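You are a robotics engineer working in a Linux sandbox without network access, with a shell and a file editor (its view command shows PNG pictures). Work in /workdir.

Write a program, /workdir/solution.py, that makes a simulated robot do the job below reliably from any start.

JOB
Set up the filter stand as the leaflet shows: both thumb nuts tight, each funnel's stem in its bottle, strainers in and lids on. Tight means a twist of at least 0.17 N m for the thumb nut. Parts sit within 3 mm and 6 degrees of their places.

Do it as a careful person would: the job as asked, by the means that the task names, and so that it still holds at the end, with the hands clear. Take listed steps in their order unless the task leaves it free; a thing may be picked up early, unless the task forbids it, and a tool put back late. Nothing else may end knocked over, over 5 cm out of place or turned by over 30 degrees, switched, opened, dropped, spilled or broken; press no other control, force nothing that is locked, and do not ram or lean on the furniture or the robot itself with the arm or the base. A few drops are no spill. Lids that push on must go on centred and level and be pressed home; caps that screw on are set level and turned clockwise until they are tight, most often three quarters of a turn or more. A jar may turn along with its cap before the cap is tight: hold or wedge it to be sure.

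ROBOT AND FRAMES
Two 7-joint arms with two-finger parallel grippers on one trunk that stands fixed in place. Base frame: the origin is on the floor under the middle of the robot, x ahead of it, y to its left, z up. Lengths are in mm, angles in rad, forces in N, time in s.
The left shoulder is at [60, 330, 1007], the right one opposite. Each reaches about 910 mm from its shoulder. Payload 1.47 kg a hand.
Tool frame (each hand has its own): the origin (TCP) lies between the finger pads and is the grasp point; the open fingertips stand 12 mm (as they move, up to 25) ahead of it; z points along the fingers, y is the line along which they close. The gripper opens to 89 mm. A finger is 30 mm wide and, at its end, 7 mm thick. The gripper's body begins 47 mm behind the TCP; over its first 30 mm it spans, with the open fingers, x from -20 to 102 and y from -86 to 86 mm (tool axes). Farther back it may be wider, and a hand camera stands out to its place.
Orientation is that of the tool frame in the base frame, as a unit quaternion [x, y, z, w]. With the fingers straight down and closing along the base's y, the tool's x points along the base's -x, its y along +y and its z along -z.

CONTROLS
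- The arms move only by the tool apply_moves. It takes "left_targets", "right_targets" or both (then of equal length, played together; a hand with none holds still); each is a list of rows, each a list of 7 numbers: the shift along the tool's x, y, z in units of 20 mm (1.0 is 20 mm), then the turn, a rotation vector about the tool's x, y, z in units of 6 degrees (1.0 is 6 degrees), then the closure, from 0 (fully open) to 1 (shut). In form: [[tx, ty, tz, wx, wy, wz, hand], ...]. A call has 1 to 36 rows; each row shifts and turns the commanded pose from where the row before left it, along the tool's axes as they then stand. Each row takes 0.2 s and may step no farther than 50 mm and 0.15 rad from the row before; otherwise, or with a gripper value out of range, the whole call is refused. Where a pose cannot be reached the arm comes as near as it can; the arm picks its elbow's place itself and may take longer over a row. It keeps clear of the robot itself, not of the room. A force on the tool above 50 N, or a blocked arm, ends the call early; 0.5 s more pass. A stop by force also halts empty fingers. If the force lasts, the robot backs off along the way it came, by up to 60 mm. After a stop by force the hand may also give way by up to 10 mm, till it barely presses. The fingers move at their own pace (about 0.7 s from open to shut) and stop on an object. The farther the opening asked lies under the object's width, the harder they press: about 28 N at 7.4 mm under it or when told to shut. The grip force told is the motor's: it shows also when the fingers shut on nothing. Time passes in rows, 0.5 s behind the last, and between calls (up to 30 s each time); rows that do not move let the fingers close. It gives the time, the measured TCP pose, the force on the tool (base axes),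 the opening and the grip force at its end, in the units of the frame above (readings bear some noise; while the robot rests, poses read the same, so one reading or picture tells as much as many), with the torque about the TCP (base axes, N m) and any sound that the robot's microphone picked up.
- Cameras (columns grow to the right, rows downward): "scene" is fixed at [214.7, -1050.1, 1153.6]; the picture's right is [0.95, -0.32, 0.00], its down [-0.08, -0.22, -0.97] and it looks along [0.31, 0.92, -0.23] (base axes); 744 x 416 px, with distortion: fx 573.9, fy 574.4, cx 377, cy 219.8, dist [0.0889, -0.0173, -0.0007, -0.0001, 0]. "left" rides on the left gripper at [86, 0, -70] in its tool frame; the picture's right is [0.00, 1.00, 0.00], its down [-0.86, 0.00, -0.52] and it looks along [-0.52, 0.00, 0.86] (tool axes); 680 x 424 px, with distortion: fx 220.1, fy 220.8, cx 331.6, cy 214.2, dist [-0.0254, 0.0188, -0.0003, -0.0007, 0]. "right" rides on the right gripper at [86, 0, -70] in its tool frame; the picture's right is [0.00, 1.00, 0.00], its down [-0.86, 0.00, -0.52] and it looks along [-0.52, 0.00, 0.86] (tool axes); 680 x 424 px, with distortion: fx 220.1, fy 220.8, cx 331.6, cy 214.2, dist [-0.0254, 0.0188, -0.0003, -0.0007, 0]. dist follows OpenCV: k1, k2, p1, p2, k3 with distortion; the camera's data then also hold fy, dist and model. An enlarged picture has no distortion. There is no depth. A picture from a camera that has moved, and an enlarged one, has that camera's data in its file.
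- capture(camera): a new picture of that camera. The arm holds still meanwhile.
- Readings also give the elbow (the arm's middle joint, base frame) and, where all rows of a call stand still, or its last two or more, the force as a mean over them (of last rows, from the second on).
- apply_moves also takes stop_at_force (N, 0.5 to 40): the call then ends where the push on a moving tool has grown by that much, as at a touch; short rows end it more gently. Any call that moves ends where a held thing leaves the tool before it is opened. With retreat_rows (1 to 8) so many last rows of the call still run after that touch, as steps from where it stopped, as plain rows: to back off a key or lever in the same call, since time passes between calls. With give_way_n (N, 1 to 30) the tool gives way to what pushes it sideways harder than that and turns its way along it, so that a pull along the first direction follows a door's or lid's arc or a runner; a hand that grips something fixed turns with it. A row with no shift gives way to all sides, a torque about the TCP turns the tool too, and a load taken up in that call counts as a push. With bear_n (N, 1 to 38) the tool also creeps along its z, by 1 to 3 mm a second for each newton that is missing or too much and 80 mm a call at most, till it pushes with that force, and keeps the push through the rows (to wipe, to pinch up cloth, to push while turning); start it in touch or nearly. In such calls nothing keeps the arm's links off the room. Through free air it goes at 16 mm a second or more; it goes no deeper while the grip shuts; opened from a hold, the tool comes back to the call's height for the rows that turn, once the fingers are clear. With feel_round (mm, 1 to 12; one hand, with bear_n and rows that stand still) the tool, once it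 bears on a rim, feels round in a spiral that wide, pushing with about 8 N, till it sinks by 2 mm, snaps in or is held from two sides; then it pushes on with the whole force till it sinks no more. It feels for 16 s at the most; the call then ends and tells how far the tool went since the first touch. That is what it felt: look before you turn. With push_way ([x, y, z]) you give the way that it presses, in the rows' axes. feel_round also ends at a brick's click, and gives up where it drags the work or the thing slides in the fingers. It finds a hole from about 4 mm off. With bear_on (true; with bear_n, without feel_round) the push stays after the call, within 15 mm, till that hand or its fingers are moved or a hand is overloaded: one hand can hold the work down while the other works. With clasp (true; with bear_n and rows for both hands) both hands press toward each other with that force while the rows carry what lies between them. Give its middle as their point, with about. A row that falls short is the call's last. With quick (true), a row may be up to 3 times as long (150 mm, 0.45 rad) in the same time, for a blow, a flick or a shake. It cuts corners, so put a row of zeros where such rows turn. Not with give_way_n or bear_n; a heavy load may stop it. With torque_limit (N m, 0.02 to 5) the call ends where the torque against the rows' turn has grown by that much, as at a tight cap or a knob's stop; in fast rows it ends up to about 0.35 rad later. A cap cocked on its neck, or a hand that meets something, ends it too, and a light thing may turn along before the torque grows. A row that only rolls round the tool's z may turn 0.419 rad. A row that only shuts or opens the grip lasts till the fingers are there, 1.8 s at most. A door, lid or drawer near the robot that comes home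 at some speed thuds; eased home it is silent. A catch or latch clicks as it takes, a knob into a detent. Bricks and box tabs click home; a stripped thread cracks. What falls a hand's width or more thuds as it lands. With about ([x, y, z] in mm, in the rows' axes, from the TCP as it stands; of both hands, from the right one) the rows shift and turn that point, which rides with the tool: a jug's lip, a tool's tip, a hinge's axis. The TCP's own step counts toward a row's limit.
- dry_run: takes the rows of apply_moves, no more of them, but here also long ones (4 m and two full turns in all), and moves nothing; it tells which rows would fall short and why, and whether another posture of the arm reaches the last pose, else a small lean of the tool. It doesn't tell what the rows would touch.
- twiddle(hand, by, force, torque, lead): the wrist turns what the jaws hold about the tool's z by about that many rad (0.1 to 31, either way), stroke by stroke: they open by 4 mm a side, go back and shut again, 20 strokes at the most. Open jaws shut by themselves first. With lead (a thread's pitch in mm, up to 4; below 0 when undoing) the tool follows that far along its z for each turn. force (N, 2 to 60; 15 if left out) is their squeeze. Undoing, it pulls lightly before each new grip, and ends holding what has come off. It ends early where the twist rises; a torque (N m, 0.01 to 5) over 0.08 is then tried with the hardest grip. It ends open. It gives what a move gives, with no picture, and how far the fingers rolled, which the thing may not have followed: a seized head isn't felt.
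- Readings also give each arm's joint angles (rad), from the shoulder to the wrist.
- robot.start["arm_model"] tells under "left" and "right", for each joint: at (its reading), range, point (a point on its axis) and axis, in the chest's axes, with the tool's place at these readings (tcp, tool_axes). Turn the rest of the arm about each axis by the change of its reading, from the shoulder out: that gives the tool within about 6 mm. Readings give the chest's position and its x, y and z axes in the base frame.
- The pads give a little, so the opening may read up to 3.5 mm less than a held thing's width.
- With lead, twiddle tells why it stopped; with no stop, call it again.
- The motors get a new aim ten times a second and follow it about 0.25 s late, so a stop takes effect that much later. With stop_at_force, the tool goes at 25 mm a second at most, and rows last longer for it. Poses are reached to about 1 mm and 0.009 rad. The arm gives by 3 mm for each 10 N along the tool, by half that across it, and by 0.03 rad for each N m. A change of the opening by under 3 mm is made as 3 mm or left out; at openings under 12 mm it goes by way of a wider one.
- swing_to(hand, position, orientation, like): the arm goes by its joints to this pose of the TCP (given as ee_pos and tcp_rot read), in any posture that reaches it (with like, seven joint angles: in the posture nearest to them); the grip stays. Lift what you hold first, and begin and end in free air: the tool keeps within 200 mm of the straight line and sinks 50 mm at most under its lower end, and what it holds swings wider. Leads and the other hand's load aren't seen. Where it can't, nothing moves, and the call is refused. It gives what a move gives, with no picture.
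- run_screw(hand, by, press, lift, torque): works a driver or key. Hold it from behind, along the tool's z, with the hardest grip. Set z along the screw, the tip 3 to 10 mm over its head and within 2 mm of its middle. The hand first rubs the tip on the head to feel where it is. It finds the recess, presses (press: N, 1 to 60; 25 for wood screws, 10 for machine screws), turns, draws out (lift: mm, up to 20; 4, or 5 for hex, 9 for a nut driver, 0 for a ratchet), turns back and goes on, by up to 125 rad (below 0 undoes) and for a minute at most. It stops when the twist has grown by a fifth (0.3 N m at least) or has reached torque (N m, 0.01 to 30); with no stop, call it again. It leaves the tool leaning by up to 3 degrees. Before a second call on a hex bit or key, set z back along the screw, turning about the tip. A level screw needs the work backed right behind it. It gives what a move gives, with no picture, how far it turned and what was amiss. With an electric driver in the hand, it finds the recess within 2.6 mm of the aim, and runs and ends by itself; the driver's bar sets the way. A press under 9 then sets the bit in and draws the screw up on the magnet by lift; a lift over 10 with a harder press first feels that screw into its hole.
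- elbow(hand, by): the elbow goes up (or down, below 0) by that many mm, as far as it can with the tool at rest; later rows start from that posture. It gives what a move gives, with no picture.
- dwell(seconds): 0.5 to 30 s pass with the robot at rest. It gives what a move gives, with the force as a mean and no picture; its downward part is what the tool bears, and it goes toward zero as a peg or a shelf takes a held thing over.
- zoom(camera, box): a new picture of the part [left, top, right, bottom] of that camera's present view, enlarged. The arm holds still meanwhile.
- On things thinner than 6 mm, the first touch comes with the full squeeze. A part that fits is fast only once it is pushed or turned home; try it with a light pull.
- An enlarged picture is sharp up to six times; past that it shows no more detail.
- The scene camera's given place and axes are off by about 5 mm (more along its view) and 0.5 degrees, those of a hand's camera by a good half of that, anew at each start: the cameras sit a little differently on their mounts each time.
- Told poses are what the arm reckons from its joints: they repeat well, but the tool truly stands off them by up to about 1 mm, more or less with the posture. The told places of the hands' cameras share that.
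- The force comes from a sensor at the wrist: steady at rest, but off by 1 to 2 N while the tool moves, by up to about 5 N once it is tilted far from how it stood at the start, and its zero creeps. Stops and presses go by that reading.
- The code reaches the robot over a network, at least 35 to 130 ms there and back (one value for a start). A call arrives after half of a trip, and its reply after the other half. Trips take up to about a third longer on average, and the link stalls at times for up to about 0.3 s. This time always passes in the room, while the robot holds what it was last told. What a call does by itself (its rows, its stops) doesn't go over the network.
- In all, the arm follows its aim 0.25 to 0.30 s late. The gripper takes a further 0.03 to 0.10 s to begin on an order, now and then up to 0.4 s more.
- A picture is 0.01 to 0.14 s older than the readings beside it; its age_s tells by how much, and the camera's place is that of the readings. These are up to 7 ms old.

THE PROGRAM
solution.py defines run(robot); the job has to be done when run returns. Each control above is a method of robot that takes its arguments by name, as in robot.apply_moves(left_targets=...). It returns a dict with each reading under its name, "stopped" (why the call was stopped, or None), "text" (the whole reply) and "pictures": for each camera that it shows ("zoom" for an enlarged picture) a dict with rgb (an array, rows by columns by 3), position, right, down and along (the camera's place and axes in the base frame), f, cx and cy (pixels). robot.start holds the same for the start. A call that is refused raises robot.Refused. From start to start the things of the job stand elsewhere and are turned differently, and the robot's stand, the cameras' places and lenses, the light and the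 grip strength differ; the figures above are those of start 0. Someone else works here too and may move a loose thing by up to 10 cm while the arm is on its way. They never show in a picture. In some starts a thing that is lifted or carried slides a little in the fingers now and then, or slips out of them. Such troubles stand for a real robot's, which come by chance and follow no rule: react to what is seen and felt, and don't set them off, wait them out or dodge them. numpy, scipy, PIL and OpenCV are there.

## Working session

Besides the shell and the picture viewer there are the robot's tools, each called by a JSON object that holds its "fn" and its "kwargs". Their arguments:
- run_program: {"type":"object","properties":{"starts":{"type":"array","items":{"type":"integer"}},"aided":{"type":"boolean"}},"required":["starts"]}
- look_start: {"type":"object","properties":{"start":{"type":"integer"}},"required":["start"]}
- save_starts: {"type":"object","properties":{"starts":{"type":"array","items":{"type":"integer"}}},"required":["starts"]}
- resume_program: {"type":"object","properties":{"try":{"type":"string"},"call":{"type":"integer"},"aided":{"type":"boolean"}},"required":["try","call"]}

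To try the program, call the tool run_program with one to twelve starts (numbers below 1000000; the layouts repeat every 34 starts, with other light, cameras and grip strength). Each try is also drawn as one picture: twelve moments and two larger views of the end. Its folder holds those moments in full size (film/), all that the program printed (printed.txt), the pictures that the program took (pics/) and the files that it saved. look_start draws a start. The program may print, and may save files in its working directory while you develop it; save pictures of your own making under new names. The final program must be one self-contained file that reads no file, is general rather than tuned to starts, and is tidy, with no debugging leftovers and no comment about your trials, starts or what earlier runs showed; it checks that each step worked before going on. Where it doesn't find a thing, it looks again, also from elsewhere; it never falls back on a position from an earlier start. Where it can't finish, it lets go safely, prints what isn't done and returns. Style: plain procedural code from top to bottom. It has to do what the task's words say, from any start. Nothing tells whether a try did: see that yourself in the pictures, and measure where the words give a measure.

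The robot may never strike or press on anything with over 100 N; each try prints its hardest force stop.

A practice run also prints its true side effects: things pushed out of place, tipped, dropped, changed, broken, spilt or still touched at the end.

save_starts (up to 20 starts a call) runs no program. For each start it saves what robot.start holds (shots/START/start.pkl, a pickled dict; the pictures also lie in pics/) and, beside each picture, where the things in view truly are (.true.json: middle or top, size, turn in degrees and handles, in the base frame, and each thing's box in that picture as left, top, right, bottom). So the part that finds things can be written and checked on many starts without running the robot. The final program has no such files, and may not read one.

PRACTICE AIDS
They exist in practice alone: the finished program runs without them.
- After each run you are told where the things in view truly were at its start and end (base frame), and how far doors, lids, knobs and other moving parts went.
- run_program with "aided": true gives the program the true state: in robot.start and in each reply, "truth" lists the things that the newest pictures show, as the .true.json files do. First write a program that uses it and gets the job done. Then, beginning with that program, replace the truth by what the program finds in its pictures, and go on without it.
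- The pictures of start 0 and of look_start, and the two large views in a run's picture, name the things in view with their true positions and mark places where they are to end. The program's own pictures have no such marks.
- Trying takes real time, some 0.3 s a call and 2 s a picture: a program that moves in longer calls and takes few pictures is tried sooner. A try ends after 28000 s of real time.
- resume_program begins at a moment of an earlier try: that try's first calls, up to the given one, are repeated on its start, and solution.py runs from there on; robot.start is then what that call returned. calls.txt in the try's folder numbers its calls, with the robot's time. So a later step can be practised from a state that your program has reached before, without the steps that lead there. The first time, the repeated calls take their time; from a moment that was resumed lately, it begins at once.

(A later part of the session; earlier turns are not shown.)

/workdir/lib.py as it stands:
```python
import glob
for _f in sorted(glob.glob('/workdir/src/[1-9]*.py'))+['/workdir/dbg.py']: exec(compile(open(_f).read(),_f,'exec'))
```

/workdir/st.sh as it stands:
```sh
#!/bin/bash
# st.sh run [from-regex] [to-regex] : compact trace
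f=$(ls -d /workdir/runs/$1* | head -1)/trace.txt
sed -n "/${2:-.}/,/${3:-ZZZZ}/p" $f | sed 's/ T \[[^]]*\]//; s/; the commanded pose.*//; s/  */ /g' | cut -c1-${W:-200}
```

```bash
cd /workdir && W=170 ./st.sh 037_start142 '#176 ' '#195 ' | cut -c1-170; cat sf.py; python3 sf.py 037_start142 2 0.9 67 68 69
```

```text
 #176 229s travel l 6 [420.1, 235.0, 1060.3] F [-0.2, -0.4, -0.4] w 88.8 0.0 Ey 242 J [-0.3 -0.9 0.5 2.6 0.5 0.9 -0.3] 
 match74 @177 bridge [383. 165.] s 0.47 (array([384., 165., 745.]), 0) 1s
!! found bridge [384. 165. 745.] lean 0
 grip right w 58 tilt 8 along 0 head 92 101 from [384.03 165.28 739.36] r[ 0.49 -0.22 91.61] rest None 1.0s
 #178 232s travel l 2 [420.1, 235.2, 1060.2] F [-0.1, -0.3, -0.4] w 88.8 0.1 Ey 242 J [-0.3 -0.9 0.5 2.6 0.5 0.9 -0.3] 
 #179 234s swing l 0 [494.5, 283.8, 1395.2] F [-0.2, 0.2, -0.7] w 88.8 0.2 Ey 164 J [-0.9 -0.9 0.5 2. 1. 0.8 -0.6] 
 #180 235s travel l 2 [480.2, 299.8, 1399.1] F [-0.1, 0.0, -0.7] w 88.8 0.2 Ey 162 J [-0.9 -0.9 0.4 2. 0.9 0.8 -0.6] 
 #181 236s travel r 2 [420.3, -469.4, 1100.5] F [-0.4, -0.2, 0.4] w 74.0 0.1 Ey -317 J [-0.4 -0.3 -0. 2. -0. 1.5 -0.4] 
 #182 238s swing r 0 [539.3, -171.9, 1009.3] F [-0.5, 0.1, 0.5] w 74.0 0.1 Ey -311 J [ 0.2 0. 0.1 1.9 0.1 1.2 -0.5] 
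 #183 240s swing r 0 [384.3, 162.9, 886.0] F [-0.6, -0.1, 0.4] w 74.0 0.0 Ey -197 J [ 0.9 0.4 0. 1.8 0.1 0.8 -0.7] 
 #184 242s travel r 5 [383.8, 166.9, 801.8] F [-0.6, 0.1, 0.4] w 74.0 0.1 Ey -172 J [ 0.9 0.5 0. 1.8 0.1 0.6 -0.7] 
 fit75 @185 seen_loose bridge [385.42 164.64 740.43] r[ 0.04 0.06 91.49] d [ 1.4 -0.6 1.1] s 0.52 w 0.52
 #186 244s take r 2 [385.3, 165.6, 782.3] F [-0.4, 0.1, 0.5] w 74.0 0.0 Ey -164 J [ 0.9 0.6 0. 1.8 0.1 0.6 -0.7] 
 #187 245s take r 5 [385.7, 166.0, 767.5] F [-0.8, -0.1, 3.4] w 74.4 0.7 Ey -160 J [ 0.9 0.6 0. 1.8 0.1 0.6 -0.7] 
 fit76 @188 seen_loose bridge [385.57 164.96 740.45] r[ 0.09 0.25 91.49] d [0.2 0.3 0. ] s 0.45 w 0.44
 #189 246s settle r 2 [385.6, 166.0, 767.6] F [-1.0, 0.0, 3.4] w 74.4 0.7 Ey -160 J [ 0.9 0.6 0. 1.8 0.1 0.6 -0.7] 
 #190 247s settle r 2 [386.1, 166.1, 767.2] F [-0.5, -0.1, 4.1] w 74.4 1.2 Ey -159 J [ 0.9 0.6 0. 1.8 0.1 0.6 -0.7] 
 #191 248s settle r 2 [386.0, 166.0, 767.2] F [-0.6, 1.0, 4.1] w 74.4 0.7 Ey -158 J [ 0.9 0.6 0. 1.8 0.1 0.6 -0.7] 
 #192 250s set_opening r 4 [389.4, 166.0, 771.2] F [1.1, -0.9, 10.2] w 58.0 22.6 Ey -160 J [ 0.9 0.6 0. 1.8 0.1 0.6 -0.7] 
 #193 251s move_on r 3 [385.7, 164.6, 781.2] F [-0.6, 0.1, -0.6] w 58.0 22.5 Ey -165 J [ 0.9 0.6 0. 1.8 0.1 0.6 -0.7] 
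 #194 254s travel r 12 [525.7, 71.0, 965.1] F [-0.4, 0.1, -0.5] w 58.0 23.1 Ey -221 J [ 0.7 0.5 -0. 1.5 0.1 1.2 -1.2] 
 fit77 @195 look_in_hand bridge [525.51 70.06 934.23] r[ 0.54 1.35 101.32] d [-0.1 0.2 -0.2] s 0.52 w 0.52
 fit78 @195 look_in_hand bridge [525.51 70.06 934.23] r[ 0.55 1.36 101.32] d [-0.1 0.2 -0.2] s 0.52 w 0.52
 inhand [ 0.2 -0.1 0.21] [-0.04 0.04 0.08]
 fit79 @196 look_at_seat post [558.98 167.74 746. ] r[ 0. 0. -78.51] d [2.3 0.3 0. ] s 0.44 w 0.22
 fit80 @196 look_at_seat post [558.98 167.74 746. ] r[ 0. 0. -78.51] d [2.3 0.3 0. ] s 0.45 w 0.22
 #197 256s insert r 3 [576.2, 81.7, 965.3] F [-0.6, 0.1, -0.7] w 58.0 22.5 Ey -202 J [ 0.6 0.6 -0. 1.2 0.1 1.3 -1.2] 
 #198 257s settle r 2 [576.0, 82.7, 949.7] F [-0.6, 0.1, -0.6] w 58.0 22.8 Ey -202 J [ 0.6 0.6 -0. 1.2 0.1 1.2 -1.2] 
 #199 258s settle r 2 [575.5, 81.6, 950.4] F [-0.5, 0.1, -0.8] w 58.0 23.0 Ey -203 J [ 0.6 0.6 -0. 1.2 0.1 1.2 -1.2] 
 #200 262s insert r 17 [577.3, 82.8, 924.4] F [-0.8, -0.6, 6.4] w 58.0 22.4 Ey -200 J [ 0.6 0.6 0. 1.3 0.1 1.1 -1.2] 
 depth [1.52 1.01 1.02]
 #201 263s settle r 2 [577.5, 83.3, 924.7] F [-0.5, -0.1, 1.0] w 58.0 22.5 Ey -200 J [ 0.6 0.7 0. 1.3 0.1 1.2 -1.2] 
 #202 264s settle r 2 [577.6, 83.1, 924.6] F [-0.5, -0.1, 0.6] w 58.0 22.1 Ey -200 J [ 0.6 0.7 0. 1.3 0.1 1.2 -1.2] 
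 #203 266s set_opening r 3 [577.6, 83.1, 924.6] F [-0.4, -0.1, 0.5] w 67.6 0.0 Ey -200 J [ 0.6 0.7 0. 1.3 0.1 1.2 -1.2] 
 #204 267s let_go r 3 [577.6, 83.2, 935.0] F [-0.3, 0.1, 0.3] w 67.6 0.1 Ey -201 J [ 0.6 0.6 0. 1.2 0.1 1.2 -1.2] 
 #205 268s look_back r 2 [577.6, 82.8, 955.0] F [-0.3, 0.2, 0.3] w 67.6 0.0 Ey -202 J [ 0.6 0.6 0. 1.2 0.1 1.2 -1.2] 
 fit81 @206 look_back bridge [576.15 80.88 892.5 ] r[ 0. 0. 101.48] d [-0.1 -0.3 0. ] s 0.41 w 0.40
 fit82 @206 look_back bridge [576.07 81.5 893.42] r[ 0.14 0.06 101.48] d [-0.2 0.3 0.9] s 0.46 w 0.45
===== nut -1 @206 real 308 cpu 27 rss 314
 grip right w 24 tilt 0 along 0 head 17 76 from [ 609.75 -129.44 766. ] r[ 0. 0. 77.4] rest None 0.4s
 #207 273s travel r 18 [609.2, -129.4, 829.1] F [-0.3, 0.0, 0.4] w 39.6 0.0 Ey -226 J [ 0.6 0.6 -0.3 1.7 0.2 0.9 -0.1] 
 fit83 @208 seen_loose nut [ 609.25 -129.97 766. ] r[ 0. 0. 77.4] d [-0.5 -0.5 0. ] s 0.63 w 0.39
 fit84 @208 seen_loose nut [ 609.58 -129.73 766.68] r[ 0.87 -0.07 77.4 ] d [-0.2 -0.3 0.7] s 0.66 w 0.41
 #209 274s take r 2 [609.4, -130.2, 809.7] F [-0.3, 0.2, 0.4] w 39.6 0.1 Ey -224 J [ 0.6 0.6 -0.3 1.7 0.2 0.9 -0.1] 
 #210 276s take r 5 [609.7, -130.0, 792.4] F [-0.3, 0.0, 0.6] w 39.6 0.2 Ey -221 J [ 0.6 0.6 -0.3 1.7 0.2 0.8 -0.1] 
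 fit85 @211 seen_loose nut [ 609.18 -130.34 766. ] r[ 0. 0. 77.4] d [-0.1 -0.4 0. ] s 0.60 w 0.37
 fit86 @211 seen_loose nut [ 609.7 -130.11 766.69] r[ 0.48 0.15 77.4 ] d [ 0.5 -0.1 0.7] s 0.64 w 0.40
 #212 278s set_opening r 4 [609.7, -129.5, 792.7] F [-0.4, 0.1, 0.8] w 24.8 25.8 Ey -220 J [ 0.6 0.6 -0.3 1.7 0.2 0.8 -0.1] 
 #213 279s move_on r 3 [609.2, -129.6, 810.9] F [-0.3, 0.2, 0.3] w 24.8 25.7 Ey -224 J [ 0.6 0.6 -0.3 1.7 0.2 0.9 -0.1] 
 #214 282s travel r 13 [594.0, -5.6, 968.2] F [-0.4, 0.2, 0.2] w 24.8 26.3 Ey -216 J [ 0.7 0.6 -0.2 1.3 0.1 1.3 -0.8] 
 fit87 @215 look_in_hand nut [594.39 -5.42 942.2 ] r[ 0.7 0.68 136.5 ] d [0.8 1. 0.7] s 0.66 w 0.42
 fit88 @215 look_in_hand nut [594.38 -5.35 942.27] r[ 0.87 0.67 136.51] d [0.8 1.1 0.8] s 0.66 w 0.42
 inhand [ 1.19 0.54 -0.7 ] [ 0.09 -0.14 -0. ]
 fit89 @216 look_at_seat post [592.63 -5.32 746. ] r[ 0. 0. -78.37] d [-0.8 -0. 0. ] s 0.56 w 0.15
 fit90 @216 look_at_seat post [592.62 -5.32 746. ] r[ 0. 0. -78.37] d [-0.8 -0. 0. ] s 0.56 w 0.15
 #217 283s settle r 2 [592.1, -5.9, 945.7] F [-0.5, 0.1, 0.2] w 24.8 26.3 Ey -217 J [ 0.7 0.5 -0.2 1.4 0.1 1.2 -0.8] 
 #218 285s insert r 6 [592.4, -4.9, 939.2] F [-1.0, -0.1, 4.5] w 24.8 26.0 Ey -216 J [ 0.7 0.6 -0.1 1.4 0.1 1.2 -0.8] 
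 depth [0.51 0.75 8.71]
== screw @218
 #219 286s turn_about r 2 [592.4, -4.8, 939.2] F [-0.6, 0.0, 2.7] w 24.8 26.1 Ey -216 J [ 0.7 0.6 -0.1 1.4 0.1 1.2 -0.8] 
 #220 287s set_opening r 2 [592.3, -4.9, 939.2] F [-0.4, 0.1, 1.0] w 24.8 7.1 Ey -216 J [ 0.7 0.6 -0.1 1.4 0.1 1.2 -0.8] 
 #221 290s turn_about r 13 [592.4, -3.0, 938.8] F [-0.8, 0.3, 0.1] w 24.8 7.1 Ey -189 J [ 0.9 0.6 -0.4 1.4 0.2 1.2 0.7] 
 #222 292s set_opening r 2 [592.4, -3.0, 938.8] F [-0.6, 0.1, 0.2] w 32.4 0.1 Ey -189 J [ 0.9 0.6 -0.4 1.4 0.2 1.2 0.7] 
 #223 295s turn_about r 13 [592.6, -4.7, 938.6] F [-0.7, 0.2, 0.2] w 32.4 0.1 Ey -217 J [ 0.6 0.5 -0.1 1.4 0.1 1.2 -0.8] 
 #224 296s set_opening r 2 [592.5, -4.7, 938.6] F [-0.8, 0.1, 0.4] w 24.8 5.5 Ey -217 J [ 0.6 0.5 -0.1 1.4 0.1 1.2 -0.8] 
 #225 299s turn_about r 13 [592.6, -3.8, 938.4] F [-1.0, 0.3, 0.3] w 24.8 5.9 Ey -193 J [ 0.8 0.6 -0.4 1.4 0.2 1.2 0.7] 
 #226 300s set_opening r 2 [592.6, -3.8, 938.4] F [-0.7, 0.1, 0.3] w 32.4 0.0 Ey -193 J [ 0.8 0.6 -0.4 1.4 0.2 1.2 0.7] 
 #227 304s turn_about r 13 [592.4, -4.7, 938.5] F [-0.7, 0.0, 0.3] w 32.4 0.1 Ey -215 J [ 0.7 0.6 -0.1 1.4 0.1 1.2 -0.8] 
 #228 305s set_opening r 2 [592.5, -4.7, 938.5] F [-0.7, 0.1, 0.1] w 24.8 5.6 Ey -215 J [ 0.7 0.6 -0.1 1.4 0.1 1.2 -0.8] 
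 #229 308s turn_about r 13 [592.5, -3.7, 938.3] F [-0.9, 0.2, 0.3] w 24.8 5.4 Ey -192 J [ 0.8 0.6 -0.4 1.4 0.2 1.2 0.7] 
 #230 309s set_opening r 2 [592.5, -3.7, 938.3] F [-0.6, 0.0, 0.3] w 32.4 0.0 Ey -192 J [ 0.8 0.6 -0.4 1.4 0.2 1.2 0.7] 
 #231 312s turn_about r 13 [592.4, -5.1, 938.0] F [-0.7, 0.1, 0.2] w 32.4 0.0 Ey -215 J [ 0.7 0.5 -0.2 1.4 0.1 1.2 -0.8] 
 #232 314s set_opening r 2 [592.5, -5.1, 938.2] F [-0.7, 0.3, 0.8] w 24.8 5.7 Ey -215 J [ 0.7 0.6 -0.2 1.4 0.1 1.2 -0.8] 
 #233 317s turn_about r 13 [592.5, -3.6, 938.1] F [-0.8, 0.2, 0.1] w 24.8 5.7 Ey -194 J [ 0.8 0.6 -0.4 1.4 0.2 1.2 0.7] 
 #234 318s set_opening r 2 [592.5, -3.6, 938.1] F [-0.8, 0.1, 0.3] w 32.8 0.0 Ey -194 J [ 0.8 0.6 -0.4 1.4 0.2 1.2 0.7] 
 #235 321s turn_about r 13 [592.7, -5.1, 937.3] F [-0.8, 0.2, 0.3] w 32.8 0.0 Ey -216 J [ 0.6 0.6 -0.1 1.4 0.1 1.2 -0.8] 
 #236 322s set_opening r 2 [592.8, -5.2, 937.3] F [-0.9, 0.2, 0.3] w 24.8 5.6 Ey -216 J [ 0.6 0.6 -0.1 1.4 0.1 1.2 -0.8] 
 #237 326s turn_about r 13 [592.5, -3.5, 936.7] F [-1.2, 0.4, 0.1] w 24.8 4.9 Ey -192 J [ 0.8 0.6 -0.4 1.4 0.2 1.2 0.7] 
 #238 327s set_opening r 2 [592.6, -3.6, 937.8] F [-0.9, 0.3, 0.1] w 32.4 0.0 Ey -192 J [ 0.8 0.6 -0.4 1.4 0.2 1.2 0.7] 
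 #239 330s turn_about r 13 [592.7, -5.4, 937.6] F [-1.0, 0.3, 0.1] w 32.4 0.1 Ey -216 J [ 0.7 0.6 -0.2 1.4 0.1 1.2 -0.8] 
 #240 331s set_opening r 2 [592.6, -5.3, 937.6] F [-1.0, 0.2, 0.2] w 24.8 5.6 Ey -216 J [ 0.7 0.6 -0.2 1.4 0.1 1.2 -0.8] 
 #241 334s turn_about r 13 [592.5, -3.2, 937.1] F [-1.0, 0.3, 0.2] w 24.8 5.4 Ey -194 J [ 0.8 0.6 -0.4 1.4 0.2 1.2 0.7] 
 #242 336s set_opening r 2 [592.5, -3.2, 937.1] F [-0.8, 0.1, 0.1] w 32.4 0.1 Ey -194 J [ 0.8 0.6 -0.4 1.4 0.2 1.2 0.7] 
 #243 339s turn_about r 13 [592.4, -5.2, 937.3] F [-1.0, 0.1, 0.2] w 32.4 0.1 Ey -218 J [ 0.6 0.5 -0.1 1.4 0.1 1.2 -0.8] 
 #244 340s set_opening r 2 [592.5, -5.2, 937.4] F [-1.0, 0.1, 0.4] w 24.8 5.8 Ey -216 J [ 0.6 0.6 -0.1 1.4 0.1 1.2 -0.8] 
 #245 343s turn_about r 13 [593.0, -3.7, 937.3] F [-1.1, 0.3, 0.2] w 24.8 5.2 Ey -192 J [ 0.8 0.6 -0.4 1.4 0.2 1.2 0.7] 
 #246 344s set_opening r 2 [593.0, -3.8, 937.3] F [-1.0, 0.2, 0.2] w 32.4 0.1 Ey -192 J [ 0.8 0.6 -0.4 1.4 0.2 1.2 0.7] 
 #247 348s turn_about r 13 [592.0, -4.5, 936.9] F [-1.1, 0.0, 0.0] w 32.4 0.1 Ey -215 J [ 0.7 0.5 -0.1 1.4 0.1 1.2 -0.8] 
 #248 349s set_opening r 2 [592.0, -4.5, 936.8] F [-0.9, 0.0, 0.0] w 24.8 5.7 Ey -215 J [ 0.7 0.5 -0.1 1.4 0.1 1.2 -0.8] 
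 #249 352s turn_about r 13 [592.4, -3.2, 936.6] F [-1.3, 0.3, 0.2] w 24.8 5.2 Ey -191 J [ 0.8 0.6 -0.4 1.4 0.2 1.2 0.7] 
 #250 353s set_opening r 2 [592.4, -3.2, 936.6] F [-1.1, 0.0, 0.2] w 32.4 0.2 Ey -191 J [ 0.8 0.6 -0.4 1.4 0.2 1.2 0.7] 
 #251 356s turn_about r 13 [592.6, -5.5, 936.3] F [-1.0, 0.0, 0.2] w 32.4 0.0 Ey -219 J [ 0.6 0.5 -0.1 1.4 0.1 1.2 -0.8] 
 #252 358s set_opening r 2 [592.5, -5.5, 936.2] F [-1.0, 0.0, 0.2] w 24.8 5.1 Ey -219 J [ 0.6 0.5 -0.1 1.4 0.1 1.2 -0.8] 
 #253 361s turn_about r 13 [592.3, -3.1, 935.9] F [-1.1, -0.1, 0.1] w 24.8 5.9 Ey -192 J [ 0.8 0.6 -0.4 1.4 0.2 1.2 0.7] 
 #254 362s set_opening r 2 [592.5, -3.1, 936.3] F [-1.0, -0.1, 0.2] w 32.4 0.1 Ey -192 J [ 0.8 0.6 -0.4 1.4 0.2 1.2 0.7] 
 #255 365s turn_about r 13 [592.1, -4.9, 936.6] F [-1.0, -0.1, 0.1] w 32.4 0.1 Ey -215 J [ 0.6 0.6 -0.1 1.4 0.1 1.2 -0.8] 
 #256 366s set_opening r 2 [592.1, -4.9, 936.7] F [-1.0, 0.0, 0.1] w 24.8 5.5 Ey -215 J [ 0.6 0.6 -0.1 1.4 0.1 1.2 -0.8] 
 #257 370s turn_about r 13 [592.6, -3.8, 936.2] F [-1.1, 0.1, 0.2] w 24.8 5.3 Ey -191 J [ 0.8 0.6 -0.4 1.4 0.2 1.2 0.7] 
 #258 371s set_opening r 2 [592.6, -3.8, 936.1] F [-1.2, -0.1, 0.1] w 32.4 0.0 Ey -191 J [ 0.8 0.6 -0.4 1.4 0.2 1.2 0.7] 
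 #259 374s turn_about r 13 [591.9, -5.2, 935.7] F [-1.1, -0.2, -0.1] w 32.4 0.1 Ey -216 J [ 0.7 0.5 -0.1 1.4 0.1 1.2 -0.8] 
 #260 375s set_opening r 2 [591.9, -5.5, 935.6] F [-1.1, -0.1, 0.1] w 24.8 6.1 Ey -216 J [ 0.7 0.5 -0.1 1.4 0.1 1.2 -0.8] 
 #261 378s turn_about r 13 [592.9, -3.4, 935.5] F [-1.2, -0.2, 0.2] w 24.8 5.7 Ey -190 J [ 0.8 0.6 -0.4 1.4 0.2 1.2 0.7] 
 #262 380s set_opening r 2 [592.9, -3.3, 935.5] F [-1.1, -0.3, 0.0] w 33.5 0.0 Ey -190 J [ 0.8 0.6 -0.4 1.4 0.2 1.2 0.7] 
 #263 383s turn_about r 13 [592.2, -4.9, 935.9] F [-1.2, -0.4, 0.1] w 33.5 0.0 Ey -218 J [ 0.6 0.6 -0.1 1.4 0.1 1.2 -0.8] 
 #264 384s set_opening r 2 [592.6, -5.0, 935.7] F [-1.3, -0.2, 0.0] w 24.8 4.9 Ey -218 J [ 0.6 0.6 -0.1 1.4 0.1 1.2 -0.8] 
 #265 387s turn_about r 13 [592.7, -3.5, 935.2] F [-1.4, 0.2, 0.3] w 24.8 5.2 Ey -193 J [ 0.8 0.6 -0.4 1.4 0.2 1.2 0.7] 
 #266 388s set_opening r 2 [592.7, -3.5, 935.2] F [-1.1, -0.1, 0.3] w 33.5 0.1 Ey -193 J [ 0.8 0.6 -0.4 1.4 0.2 1.2 0.7] 
 #267 392s turn_about r 13 [592.5, -5.5, 934.7] F [-1.2, 0.1, 0.1] w 33.5 0.1 Ey -217 J [ 0.6 0.5 -0.1 1.4 0.1 1.2 -0.8] 
 #268 393s set_opening r 2 [592.5, -5.5, 934.7] F [-1.2, 0.1, 0.1] w 24.8 5.8 Ey -217 J [ 0.6 0.5 -0.1 1.4 0.1 1.2 -0.8] 
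 #269 396s turn_about r 13 [592.5, -3.2, 934.9] F [-1.4, 0.0, 0.1] w 24.8 4.9 Ey -191 J [ 0.8 0.6 -0.4 1.4 0.2 1.2 0.7] 
 #270 397s set_opening r 2 [592.5, -3.2, 934.9] F [-1.0, -0.1, 0.0] w 33.1 0.1 Ey -191 J [ 0.8 0.6 -0.4 1.4 0.2 1.2 0.7] 
 #271 400s turn_about r 13 [592.3, -5.4, 935.5] F [-1.1, 0.1, 0.2] w 33.1 0.2 Ey -219 J [ 0.6 0.5 -0.1 1.4 0.1 1.2 -0.8] 
 #272 402s set_opening r 2 [592.3, -5.4, 935.5] F [-1.1, 0.1, 0.2] w 24.8 5.9 Ey -219 J [ 0.6 0.5 -0.1 1.4 0.1 1.2 -0.8] 
 #273 405s turn_about r 13 [592.8, -3.4, 934.9] F [-1.5, 0.1, 0.4] w 24.1 4.1 Ey -192 J [ 0.8 0.6 -0.4 1.4 0.2 1.2 0.7] 
 #274 406s set_opening r 2 [592.8, -3.4, 934.9] F [-1.2, -0.1, 0.2] w 32.8 0.1 Ey -192 J [ 0.8 0.6 -0.4 1.4 0.2 1.2 0.7] 
 #275 409s turn_about r 13 [592.3, -5.0, 934.2] F [-1.1, 0.1, 0.1] w 32.8 0.0 Ey -217 J [ 0.6 0.6 -0.1 1.4 0.1 1.2 -0.8] 
 #276 411s set_opening r 2 [592.3, -5.0, 934.2] F [-1.1, 0.0, 0.0] w 24.1 5.8 Ey -217 J [ 0.6 0.6 -0.1 1.4 0.1 1.2 -0.8] 
 #277 414s turn_about r 13 [592.7, -3.7, 934.4] F [-1.4, 0.3, 0.0] w 24.1 5.9 Ey -192 J [ 0.8 0.6 -0.4 1.4 0.2 1.2 0.7] 
 #278 415s set_opening r 2 [592.7, -3.8, 934.4] F [-1.2, 0.0, 0.1] w 32.8 0.0 Ey -192 J [ 0.8 0.6 -0.4 1.4 0.2 1.2 0.7] 
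 #279 418s turn_about r 13 [592.4, -4.7, 934.7] F [-1.2, 0.1, 0.0] w 32.8 0.0 Ey -216 J [ 0.7 0.5 -0.1 1.4 0.1 1.2 -0.8] 
 #280 420s set_opening r 2 [592.4, -4.7, 934.6] F [-1.2, 0.1, 0.0] w 24.4 5.3 Ey -216 J [ 0.7 0.5 -0.1 1.4 0.1 1.2 -0.8] 
 #281 423s turn_about r 13 [592.5, -3.8, 934.3] F [-1.5, 0.3, 0.2] w 24.4 5.6 Ey -191 J [ 0.8 0.6 -0.4 1.4 0.2 1.2 0.7] 
 #282 425s set_opening r 2 [592.5, -3.8, 934.3] F [-1.1, 0.0, 0.2] w 32.8 0.0 Ey -191 J [ 0.8 0.6 -0.4 1.4 0.2 1.2 0.7] 
 #283 428s turn_about r 13 [592.2, -5.8, 933.6] F [-1.1, -0.1, 0.2] w 32.8 0.1 Ey -218 J [ 0.6 0.5 -0.1 1.4 0.1 1.2 -0.8] 
 #284 430s set_opening r 2 [592.2, -5.4, 933.8] F [-1.1, 0.1, 0.2] w 24.4 5.3 Ey -218 J [ 0.6 0.5 -0.1 1.4 0.1 1.2 -0.8] 
 #285 433s turn_about r 13 [592.8, -3.3, 933.3] F [-1.4, 0.1, 0.3] w 24.4 5.6 Ey -192 J [ 0.8 0.6 -0.4 1.4 0.2 1.2 0.7] 
 #286 434s set_opening r 2 [592.7, -3.2, 933.3] F [-1.3, 0.0, 0.4] w 32.8 0.2 Ey -192 J [ 0.8 0.6 -0.4 1.4 0.2 1.2 0.7] 
 #287 437s turn_about r 13 [592.5, -4.7, 934.1] F [-1.1, 0.1, 0.6] w 32.8 0.1 Ey -216 J [ 0.6 0.5 -0.1 1.4 0.1 1.2 -0.8] 
 #288 438s set_opening r 2 [592.6, -5.0, 934.0] F [-1.4, 0.0, 0.3] w 24.4 5.7 Ey -216 J [ 0.6 0.5 -0.1 1.4 0.1 1.2 -0.8] 
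 #289 442s turn_about r 13 [592.1, -3.6, 933.7] F [-1.3, 0.1, 0.3] w 24.4 5.1 Ey -191 J [ 0.8 0.6 -0.4 1.4 0.2 1.2 0.7] 
 #290 443s set_opening r 2 [592.1, -3.6, 933.7] F [-1.3, 0.0, 0.2] w 32.8 0.1 Ey -191 J [ 0.8 0.6 -0.4 1.4 0.2 1.2 0.7] 
 #291 446s turn_about r 13 [593.0, -5.4, 934.3] F [-1.0, -0.1, 0.5] w 32.8 0.1 Ey -215 J [ 0.7 0.6 -0.2 1.4 0.1 1.2 -0.8] 
 #292 448s set_opening r 2 [591.9, -5.0, 933.3] F [-1.3, 0.0, 0.3] w 24.4 5.4 Ey -214 J [ 0.7 0.6 -0.2 1.4 0.1 1.2 -0.8] 
< truncated lines 134-437 >
... 52.0 24.4 Ey 288 J [ 0.2 0.3 0.2 1.8 -0.1 1.1 -0.9] 
 #566 932s settle l 2 [569.6, 119.2, 929.1] F [-0.6, 0.1, -0.6] w 52.0 24.6 Ey 288 J [ 0.2 0.3 0.2 1.8 -0.1 1.1 -0.9] 
 #567 933s set_opening l 3 [569.6, 119.2, 929.1] F [-0.5, 0.1, -0.3] w 63.6 0.0 Ey 288 J [ 0.2 0.3 0.2 1.8 -0.1 1.1 -0.9] 
 #568 934s let_go l 3 [570.3, 119.0, 948.6] F [-0.4, 0.1, -0.6] w 63.6 0.1 Ey 289 J [ 0.2 0.3 0.2 1.7 -0.1 1.1 -1. ] 
 #569 935s look_back l 2 [569.9, 119.2, 967.5] F [-0.4, 0.1, -0.6] w 63.6 0.2 Ey 290 J [ 0.2 0.3 0.2 1.7 -0. 1.2 -1. ] 
 fit122 @570 look_back bridge [575.67 82.81 892.5 ] r[ 0. 0. 101.2] d [ 0.3 -0.3 0. ] s 0.51 w 0.40
 fit123 @571 look_back funnel [568.51 118.17 836.5 ] r[ 0. 0. -78.85] d [-0.2 0. 0. ] s 0.44 w 0.32
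 fit124 @571 look_back funnel [568.34 117.85 837.21] r[ -0.06 0.26 -78.85] d [-0.3 -0.3 0.7] s 0.52 w 0.39
 offcentre funnel [-0.12 0.07 0. ] 0.1
===== strainer -1 @571 real 1067 cpu 35 rss 314
 grip left w 54 tilt 0 along 0 head 0 -34 from [567.96 308.85 778. ] r[0. 0. 0.] rest None 1.1s
 #572 941s travel l 14 [567.4, 309.3, 876.0] F [-0.4, 0.2, -0.1] w 70.5 0.1 Ey 321 J [ 0.1 0.2 -0.1 2. 0. 0.9 0. ] 
 fit125 @573 seen_loose strainer [567.72 308.81 778. ] r[0. 0. 0.] d [-0.2 -0. 0. ] s 0.48 w 0.37
 fit126 @573 seen_loose strainer [567.87 308.82 778.68] r[0.03 0.22 0. ] d [-0.1 -0. 0.7] s 0.57 w 0.46
 #574 942s take l 2 [568.2, 308.6, 857.4] F [-0.5, 0.3, -0.4] w 70.5 0.1 Ey 319 J [ 0.1 0.3 -0.1 2. 0. 0.8 0. ] 
 #575 944s take l 5 [568.3, 308.8, 842.9] F [-0.3, 0.3, -0.4] w 70.5 0.1 Ey 319 J [ 0.1 0.3 -0.1 2.1 0. 0.8 0. ] 
 fit127 @576 seen_loose strainer [568.45 309.1 778.68] r[0.03 0.22 0. ] d [0.6 0.3 0. ] s 0.59 w 0.46
 fit128 @576 seen_loose strainer [568.32 309.08 778.44] r[-0. 0.12 0. ] d [ 0.5 0.3 -0.2] s 0.62 w 0.48
 #577 946s set_opening l 4 [568.3, 308.8, 843.2] F [-0.2, 0.3, -0.3] w 54.0 26.7 Ey 320 J [ 0.1 0.3 -0.1 2.1 0. 0.8 0. ] 
 #578 948s move_on l 7 [568.6, 308.4, 900.4] F [-0.4, 0.1, -0.7] w 54.0 27.3 Ey 321 J [ 0.1 0.2 -0.1 2. 0. 1. 0. ] 
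 #579 950s travel l 6 [568.1, 308.6, 1004.9] F [-0.2, 0.3, -0.8] w 54.0 27.2 Ey 325 J [ 0.1 0.1 -0.1 1.8 0. 1.2 0. ] 
 #580 951s swing l 0 [583.3, 49.2, 1008.5] F [-0.2, 0.3, -0.6] w 54.0 27.6 Ey 219 J [ 0.8 0.5 -0.5 1.4 0.2 1.4 -0.2] 
 #581 952s travel l 2 [583.0, 48.1, 1008.3] F [-0.3, 0.2, -0.8] w 54.0 28.1 Ey 219 J [ 0.8 0.5 -0.4 1.4 0.2 1.4 -0.2] 
 fit129 @582 look_in_hand strainer [582.04 47. 943.26] r[ -0.07 0.22 -34.3 ] d [-1.2 -1. -0.5] s 0.50 w 0.40
 fit130 @582 look_in_hand strainer [582.01 47.01 943.24] r[ -0.07 0.23 -34.31] d [-1.2 -1. -0.5] s 0.50 w 0.40
 inhand [-0.37 1.36 0.52] [-0.15 -0.04 -0. ]
 fit131 @583 look_at_seat funnel [581.95 47.43 836.5 ] r[ 0. 0. -79.07] d [-1. -1.2 0. ] s 0.47 w 0.30
 fit132 @583 look_at_seat funnel [581.95 47.43 836.5 ] r[ 0. 0. -79.07] d [-1. -1.2 0. ] s 0.47 w 0.30
 #584 954s settle l 2 [581.7, 48.6, 986.6] F [-0.3, 0.1, -0.4] w 54.0 27.7 Ey 220 J [ 0.8 0.4 -0.4 1.4 0.2 1.3 -0.2] 
 #585 955s settle l 2 [582.9, 48.2, 987.3] F [-0.3, 0.1, -0.6] w 54.0 27.2 Ey 219 J [ 0.8 0.4 -0.4 1.4 0.2 1.3 -0.2] 
 #586 959s insert l 18 [583.6, 48.0, 944.4] F [-0.9, 0.7, 6.8] w 54.0 27.7 Ey 216 J [ 0.8 0.5 -0.4 1.5 0.2 1.2 -0.2] 
 depth [ 1.11 -0.94 1.06]
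 #587 960s settle l 2 [582.3, 47.6, 944.8] F [-0.3, 0.2, -0.6] w 54.0 26.8 Ey 215 J [ 0.8 0.5 -0.4 1.5 0.2 1.2 -0.2] 
 #588 961s set_opening l 3 [582.3, 47.7, 944.9] F [-0.3, 0.3, -0.3] w 62.8 0.1 Ey 215 J [ 0.8 0.5 -0.4 1.5 0.2 1.2 -0.2] 
 #589 962s let_go l 3 [583.3, 47.3, 959.3] F [-0.7, 0.2, -0.5] w 62.8 0.1 Ey 217 J [ 0.8 0.5 -0.4 1.5 0.2 1.2 -0.2] 
 #590 963s look_back l 2 [582.7, 47.3, 979.2] F [-0.3, 0.1, -0.5] w 62.8 0.2 Ey 219 J [ 0.8 0.4 -0.4 1.5 0.2 1.3 -0.2] 
 fit133 @591 look_back bridge [574.72 81.36 892.5 ] r[ 0. 0. 101.24] d [ 0.1 -0.2 0. ] s 0.63 w 0.53
 fit134 @592 look_back strainer [581.45 46.46 878.3 ] r[ 0. 0. -34.19] d [-0.6 -0.8 0. ] s 0.46 w 0.36
 fit135 @592 look_back strainer [581.76 46.2 879.33] r[ 0.03 0.19 -34.19] d [-0.3 -1. 1. ] s 0.61 w 0.49
 offcentre strainer [-0.41 0.48 0. ] 0.6
===== strainer 1 @592 real 1096 cpu 38 rss 314
 grip left w 54 tilt 24 along 0 head 0 -34 from [811.98 396.4 740. ] r[0. 0. 0.] rest None 0.7s
 #593 969s travel l 18 [810.0, 396.5, 842.0] F [-0.4, 0.2, -0.3] w 69.9 0.0 Ey 296 J [ 0.2 0.9 -0.5 1.3 0.6 0.7 -0.4] 
 fit136 @594 seen_loose strainer [812.52 396.74 740. ] r[0. 0. 0.] d [0.5 0.3 0. ] s 0.64 w 0.52
 fit137 @594 seen_loose strainer [812.31 396.73 739.9 ] r[-0.01 0.27 -0. ] d [ 0.3 0.3 -0.1] s 0.64 w 0.52
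 #595 970s take l 2 [810.3, 396.1, 823.9] F [-0.4, 0.3, -0.4] w 69.9 0.1 Ey 298 J [ 0.2 0.9 -0.4 1.3 0.6 0.6 -0.4] 
 #596 972s take l 5 [810.5, 396.3, 807.7] F [-0.4, 0.3, -0.3] w 69.9 0.1 Ey 298 J [ 0.2 1. -0.4 1.3 0.6 0.6 -0.5] 
 fit138 @597 seen_loose strainer [812.3 396.62 740. ] r[0. 0. 0.] d [-0.2 -0.1 0. ] s 0.58 w 0.47
 fit139 @597 seen_loose strainer [812.1 396.58 739.97] r[-0.06 0.25 -0. ] d [-0.4 -0.2 -0. ] s 0.59 w 0.47
 #598 974s set_opening l 4 [810.5, 396.3, 808.0] F [-0.4, 0.4, -0.3] w 53.2 21.7 Ey 298 J [ 0.2 1. -0.4 1.3 0.6 0.6 -0.5] 
 #599 975s move_on l 3 [810.4, 396.3, 825.5] F [-0.7, 0.3, -0.7] w 53.2 21.9 Ey 298 J [ 0.2 0.9 -0.4 1.3 0.6 0.6 -0.4] 
 #600 977s travel l 6 [810.0, 397.0, 928.9] F [-0.3, 0.3, -0.7] w 53.2 22.0 Ey 302 J [ 0.2 0.8 -0.5 1.2 0.5 0.8 -0.4] 
 #601 978s swing l 0 [705.6, 261.8, 982.7] F [-0.4, 0.2, -0.6] w 53.2 22.4 Ey 308 J [ 0.2 0.3 -0.2 1.7 0.3 0.7 -0.4] 
 #602 980s swing l 0 [543.0, 134.5, 1012.0] F [-0.5, 0.3, -0.7] w 53.2 21.6 Ey 320 J [ 0.2 -0.1 0.1 2.2 0.2 0.7 -0.4] 
 #603 982s travel l 2 [541.5, 133.7, 1012.3] F [-0.5, 0.2, -0.9] w 53.2 22.4 Ey 321 J [ 0.2 -0.1 0.1 2.2 0.2 0.7 -0.4] 
 fit140 @604 look_in_hand strainer [542.94 131.08 944.4 ] r[ 0.22 -0.09 -33.89] d [-0.1 -1.5 0.1] s 0.63 w 0.51
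 fit141 @604 look_in_hand strainer [542.94 131.09 944.39] r[ 0.24 -0.1 -33.94] d [-0.1 -1.5 0.1] s 0.63 w 0.51
 inhand [0.78 1.62 0.25] [ 0.36 -0.1 0. ]
 fit142 @605 look_at_seat funnel [567.61 116.86 836.5 ] r[ 0. 0. -78.82] d [0. 0.1 0. ] s 0.57 w 0.40
 fit143 @605 look_at_seat funnel [567.61 116.86 836.5 ] r[ 0. 0. -78.82] d [0. 0.1 0. ] s 0.57 w 0.40
 #606 984s insert l 2 [565.4, 119.4, 1006.0] F [-0.5, 0.4, -0.6] w 53.2 22.5 Ey 312 J [ 0.2 -0. 0.1 2.1 0.2 0.7 -0.3] 
 #607 985s settle l 2 [566.0, 119.5, 990.5] F [-0.4, 0.3, -0.9] w 53.2 21.8 Ey 312 J [ 0.2 -0. 0.1 2.1 0.2 0.6 -0.3] 
 #608 989s insert l 18 [567.2, 119.3, 947.1] F [-0.5, 0.3, 4.5] w 53.2 21.8 Ey 308 J [ 0.2 0. 0.1 2.2 0.2 0.5 -0.4] 
 depth [ 1.39 -0.9 0.94]
 #609 990s settle l 2 [566.6, 119.2, 948.1] F [-0.4, 0.2, -0.8] w 53.2 22.1 Ey 307 J [ 0.2 0. 0.1 2.2 0.2 0.5 -0.4] 
 #610 991s settle l 2 [566.7, 119.3, 948.6] F [-0.5, 0.3, -0.8] w 53.2 22.1 Ey 307 J [ 0.2 0. 0.1 2.2 0.2 0.5 -0.4] 
 #611 992s settle l 2 [566.7, 119.3, 948.6] F [-0.6, 0.4, -0.8] w 53.2 21.8 Ey 307 J [ 0.2 0. 0.1 2.2 0.2 0.5 -0.4] 
 #612 994s set_opening l 3 [566.6, 119.2, 948.6] F [-0.5, 0.4, -0.5] w 63.2 0.1 Ey 307 J [ 0.2 0. 0.1 2.2 0.2 0.5 -0.4] 
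 #613 995s let_go l 3 [566.4, 119.2, 962.7] F [-0.5, 0.2, -0.7] w 63.2 0.1 Ey 310 J [ 0.2 0. 0.1 2.2 0.2 0.5 -0.3] 
 #614 996s look_back l 2 [565.7, 120.1, 983.0] F [-0.4, 0.1, -0.8] w 63.2 0.0 Ey 312 J [ 0.2 -0. 0.1 2.2 0.2 0.6 -0.3] 
 fit144 @615 look_back bridge [575.11 81.25 892.5 ] r[ 0. 0. 101.19] d [ 0.4 -0.2 0. ] s 0.63 w 0.50
 fit145 @616 look_back strainer [567.89 116.32 878.3 ] r[ 0. 0. -33.77] d [-0.1 -0.3 0. ] s 0.62 w 0.50
 fit146 @616 look_back strainer [567.93 116.28 878.96] r[ 0.01 0.14 -33.77] d [-0.1 -0.4 0.7] s 0.67 w 0.54
 offcentre strainer [-0.24 -0.24 0. ] 0.3
===== lid -1 @616 real 1132 cpu 40 rss 314
 grip left w 14 tilt 8 along 0 head 30 -34 from [471.41 289.35 740. ] r[0. 0. 0.] rest None 1.2s
 #617 1001s travel l 15 [471.0, 288.8, 817.4] F [-0.6, 0.3, -0.4] w 30.4 0.0 Ey 323 J [ 0. 0. 0.1 2.5 -0.2 0.5 0.8] 
 fit147 @618 seen_loose lid [471.92 288.6 740. ] r[0. 0. 0.] d [ 0.5 -0.8 0. ] s 0.64 w 0.49
 fit148 @618 seen_loose lid [471.65 288.43 739.39] r[-0.22 0.26 0. ] d [ 0.2 -0.9 -0.6] s 0.67 w 0.51
 #619 1002s take l 2 [471.2, 287.6, 799.6] F [-0.5, 0.2, -0.1] w 30.4 0.1 Ey 324 J [ 0. 0.1 0.1 2.5 -0.2 0.4 0.8] 
 #620 1004s take l 5 [471.5, 288.4, 780.1] F [-0.4, 0.3, -0.3] w 30.4 0.0 Ey 324 J [ 0. 0.1 0.1 2.5 -0.3 0.4 0.9] 
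 fit149 @621 seen_loose lid [472.21 288.61 740. ] r[0. 0. 0.] d [0.3 0. 0. ] s 0.60 w 0.40
 fit150 @621 seen_loose lid [471.79 288.4 739.22] r[-0.2 0.31 0. ] d [-0.1 -0.2 -0.8] s 0.65 w 0.45
 #622 1006s set_opening l 4 [471.6, 288.3, 780.2] F [-0.6, 0.2, -0.4] w 14.0 22.3 Ey 324 J [ 0. 0.1 0.1 2.5 -0.3 0.4 0.9] 
 #623 1007s move_on l 3 [472.0, 288.0, 798.2] F [-0.6, 0.4, -0.7] w 14.0 22.4 Ey 324 J [ 0. 0.1 0.1 2.5 -0.2 0.4 0.8] 
 #624 1010s travel l 9 [471.5, 288.4, 979.6] F [-0.2, 0.1, -0.8] w 13.7 22.8 Ey 326 J [ 0. -0.3 0.1 2.3 -0.1 1. 0.7] 
 #625 1012s swing l 0 [572.7, 52.5, 995.5] F [-0.5, 0.4, -0.7] w 13.7 21.9 Ey 255 J [ 0.7 0.3 -0.3 1.7 0.1 1.1 -0.2] 
 #626 1014s travel l 2 [572.6, 52.2, 995.5] F [-0.5, 0.5, -0.4] w 13.7 23.2 Ey 255 J [ 0.7 0.3 -0.3 1.7 0.1 1.1 -0.2] 
 fit151 @627 look_in_hand lid [572.46 50.42 954.64] r[ -0.65 0.59 -63.97] d [-0.5 -1.5 -0.7] s 0.64 w 0.45
 fit152 @627 look_in_hand lid [572.43 50.41 954.62] r[ -0.81 0.61 -63.87] d [-0.5 -1.5 -0.7] s 0.64 w 0.44
 inhand [0.45 1.25 0.73] [-0.56 -0.13 0. ]
 fit153 @628 look_at_seat strainer [581.86 46.41 878.3 ] r[ 0. 0. -34.23] d [ 0.2 -0. 0. ] s 0.57 w 0.39
 fit154 @628 look_at_seat strainer [581.86 46.41 878.3 ] r[ 0. 0. -34.23] d [ 0.2 -0. 0. ] s 0.57 w 0.39
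 #629 1016s settle l 2 [581.6, 48.2, 973.6] F [-0.6, 0.3, -0.5] w 13.7 22.5 Ey 248 J [ 0.7 0.3 -0.3 1.7 0.1 1. -0.2] 
 #630 1018s insert l 8 [581.8, 47.9, 964.0] F [-1.0, 0.9, 5.2] w 13.7 22.5 Ey 247 J [ 0.7 0.3 -0.3 1.7 0.1 1. -0.2] 
 depth [ 0.39 -0.31 -0.06]
 #631 1019s settle l 2 [581.8, 47.8, 964.7] F [-0.3, 0.4, -0.4] w 13.7 22.5 Ey 247 J [ 0.7 0.3 -0.3 1.7 0.1 1. -0.2] 
 #632 1020s set_opening l 3 [581.8, 47.8, 964.7] F [-0.4, 0.3, -0.3] w 22.8 0.0 Ey 247 J [ 0.7 0.3 -0.3 1.7 0.1 1. -0.2] 
 #633 1021s let_go l 3 [581.7, 47.6, 982.7] F [-0.5, 0.3, -0.4] w 22.8 0.1 Ey 250 J [ 0.7 0.3 -0.3 1.7 0.1 1. -0.2] 
 #634 1022s look_back l 2 [582.4, 47.4, 1002.5] F [-0.4, 0.3, -0.4] w 22.8 0.1 Ey 251 J [ 0.7 0.3 -0.3 1.6 0.1 1.1 -0.2] 
 fit155 @635 look_back bridge [574.72 81.53 892.5 ] r[ 0. 0. 101.27] d [-0.6 0.3 0. ] s 0.55 w 0.47
 fit156 @636 look_back lid [582.05 45.82 923.2 ] r[ 0. 0. -63.84] d [ 0.7 -0.9 0. ] s 0.65 w 0.47
 fit157 @636 look_back lid [581.98 45.82 923.14] r[ -0.17 0.21 -63.84] d [ 0.6 -0.9 -0.1] s 0.65 w 0.47
 offcentre lid [ 0.3 -0.41 0. ] 0.5
===== lid 1 @636 real 1159 cpu 43 rss 314
 grip left w 14 tilt 0 along 0 head 15 -19 from [481.86 396.84 740. ] r[0. 0. 0.] rest None 1.1s
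 #637 1025s travel l 2 [582.2, 47.4, 1002.3] F [-0.5, 0.3, -0.3] w 29.6 0.2 Ey 251 J [ 0.7 0.3 -0.3 1.6 0.1 1.1 -0.2] 
 #638 1027s swing l 0 [481.7, 397.3, 906.3] F [-0.5, 0.0, -0.1] w 29.6 0.0 Ey 339 J [ 0.1 -0.1 -0.2 2.3 -0. 0.9 0.1] 
 #639 1028s travel l 5 [482.0, 396.4, 817.4] F [-0.2, 0.2, -0.2] w 29.6 0.1 Ey 335 J [ 0.1 0.1 -0.2 2.4 0. 0.6 0.1] 
 fit158 @640 seen_loose lid [482.45 396.47 740. ] r[0. 0. 0.] d [ 0.6 -0.4 0. ] s 0.61 w 0.45
 fit159 @640 seen_loose lid [482.07 396.39 739.47] r[-0.09 0.28 0. ] d [ 0.2 -0.5 -0.5] s 0.65 w 0.47
 #641 1030s take l 2 [482.2, 396.3, 797.3] F [-0.4, 0.2, -0.5] w 29.6 0.0 Ey 334 J [ 0.1 0.2 -0.2 2.4 0.1 0.6 0.1] 
 #642 1031s take l 5 [482.6, 396.3, 779.0] F [-0.5, 0.5, -0.3] w 29.6 0.0 Ey 333 J [ 0.1 0.2 -0.2 2.4 0.1 0.5 0. ] 
 fit160 @643 seen_loose lid [479.48 393.89 740. ] r[0. 0. 0.] d [-3. -2.6 0. ] s 0.24 w 0.08
 fit161 @643 seen_loose lid [480.04 394.15 740.65] r[ 3.1 -0.84 -0.02] d [-2.4 -2.3 0.7] s 0.33 w 0.09
 #644 1032s settle l 2 [479.0, 392.6, 779.2] F [-0.5, 0.2, -0.3] w 29.6 0.1 Ey 329 J [ 0.1 0.2 -0.2 2.4 -0. 0.5 0.1] 
 #645 1034s set_opening l 4 [479.1, 392.6, 779.4] F [-0.4, 0.2, -0.1] w 14.4 20.8 Ey 329 J [ 0.1 0.2 -0.2 2.4 -0. 0.5 0.1] 
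 #646 1036s move_on l 3 [479.9, 391.8, 797.7] F [-0.5, 0.5, -0.7] w 14.0 21.0 Ey 332 J [ 0.1 0.1 -0.3 2.4 -0. 0.5 0.2] 
 #647 1038s travel l 7 [479.8, 391.6, 940.3] F [-0.3, 0.3, -0.7] w 14.0 20.5 Ey 341 J [ 0.1 -0.1 -0.2 2.3 -0.1 1. 0.2] 
 #648 1039s swing l 0 [567.3, 115.2, 993.6] F [-0.4, 0.2, -0.5] w 14.0 20.5 Ey 267 J [ 0.6 0.3 -0.3 1.6 0.1 1.2 0. ] 
 #649 1040s travel l 2 [567.3, 118.4, 993.6] F [-0.5, 0.4, -0.6] w 14.0 20.9 Ey 268 J [ 0.6 0.3 -0.3 1.7 0.1 1.2 0. ] 
 fit162 @650 look_in_hand lid [569.68 115.23 953.78] r[ -1.28 1.52 -34.19] d [ 2.1 -3.1 -1. ] s 0.59 w 0.39
 fit163 @650 look_in_hand lid [569.66 115.17 953.84] r[ -1.91 1.64 -34.16] d [ 2.1 -3.2 -1. ] s 0.61 w 0.41
 inhand [3.73 1.53 1.06] [-1.48 -1.58 -0.01]
 fit164 @651 look_at_seat strainer [567.51 116.08 878.3 ] r[ 0. 0. -33.69] d [ 0.1 -0.5 0. ] s 0.49 w 0.32
 fit165 @651 look_at_seat strainer [567.51 116.08 878.3 ] r[ 0. 0. -33.69] d [ 0.1 -0.5 0. ] s 0.49 w 0.32
 #652 1042s settle l 2 [563.9, 118.7, 972.8] F [-0.5, 0.5, -0.3] w 14.0 21.3 Ey 271 J [ 0.6 0.2 -0.3 1.7 0. 1.1 0. ] 
 #653 1044s insert l 8 [565.2, 119.8, 963.0] F [-1.6, 1.0, 5.2] w 14.0 20.6 Ey 270 J [ 0.6 0.2 -0.2 1.8 0. 1.1 0. ] 
 depth [1.61 1.03 0.07]
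 #654 1045s settle l 2 [564.1, 120.4, 964.1] F [-0.4, 0.2, -0.6] w 14.0 20.7 Ey 271 J [ 0.6 0.2 -0.2 1.8 0. 1.1 0. ] 
 #655 1046s settle l 2 [563.7, 119.0, 963.9] F [-0.5, 0.3, -0.4] w 14.0 20.9 Ey 271 J [ 0.6 0.2 -0.2 1.8 0. 1.1 0. ] 
 #656 1047s set_opening l 3 [563.7, 119.1, 963.9] F [-0.4, 0.2, -0.4] w 22.8 0.1 Ey 271 J [ 0.6 0.2 -0.2 1.8 0. 1.1 0. ] 
 #657 1048s let_go l 3 [564.2, 118.9, 981.5] F [-0.5, 0.2, -0.5] w 22.8 0.0 Ey 273 J [ 0.6 0.2 -0.2 1.7 0. 1.2 0. ] 
 #658 1050s look_back l 2 [563.6, 119.1, 1001.5] F [-0.6, 0.1, -0.4] w 22.8 0.0 Ey 274 J [ 0.6 0.2 -0.2 1.7 0. 1.2 0. ] 
 fit166 @659 look_back bridge [574.86 80.85 892.5 ] r[ 0. 0. 101.26] d [ 0.1 -0.2 0. ] s 0.66 w 0.54
 fit167 @660 look_back lid [567.33 116.93 923.2 ] r[ 0. 0. -33.97] d [-0.3 1. 0. ] s 0.67 w 0.51
 fit168 @660 look_back lid [567.46 116.87 923.54] r[ -0.04 0.16 -33.97] d [-0.1 1. 0.3] s 0.70 w 0.53
 offcentre lid [-0.5 0.78 0. ] 0.9
!! The filter stand is set up.
 #661 1051s travel l 2 [563.7, 119.0, 1001.4] F [-0.6, 0.1, -0.4] w 22.8 0.0 Ey 274 J [ 0.6 0.2 -0.2 1.7 0. 1.2 0. ] 
 #662 1053s swing l 0 [556.3, 244.3, 1258.7] F [-0.6, 0.1, -0.4] w 22.8 0.1 Ey 319 J [-0.1 -0.3 0.1 1.8 0.5 1. -0.3] 
 #663 1054s swing l 0 [494.6, 284.2, 1394.8] F [-0.4, -0.1, -0.4] w 22.8 0.0 Ey 247 J [-0.4 -0.7 0.3 2. 0.5 0.6 -0.3] 
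 #664 1055s travel l 2 [480.1, 299.5, 1399.8] F [-0.5, 0.2, -0.5] w 22.8 0.0 Ey 240 J [-0.5 -0.8 0.3 2. 0.5 0.6 -0.3] 
# sf.py run cols scale idx...  (idx 'r12' = raw)
from lib import *
import sys
LOG,_=load(sys.argv[1]); ims=[]
for a in sys.argv[4:]:
    e=LOG[int(a.lstrip('r'))]
    ims.append(draw(e['views'][-1],[] if a[0]=='r' else [(e['kind'],e['result'][0],e['others'])],float(sys.argv[3]),'%s %s %.2f'%(a,e['kind'],e['result'][1])))
sheet(ims,int(sys.argv[2]))
```

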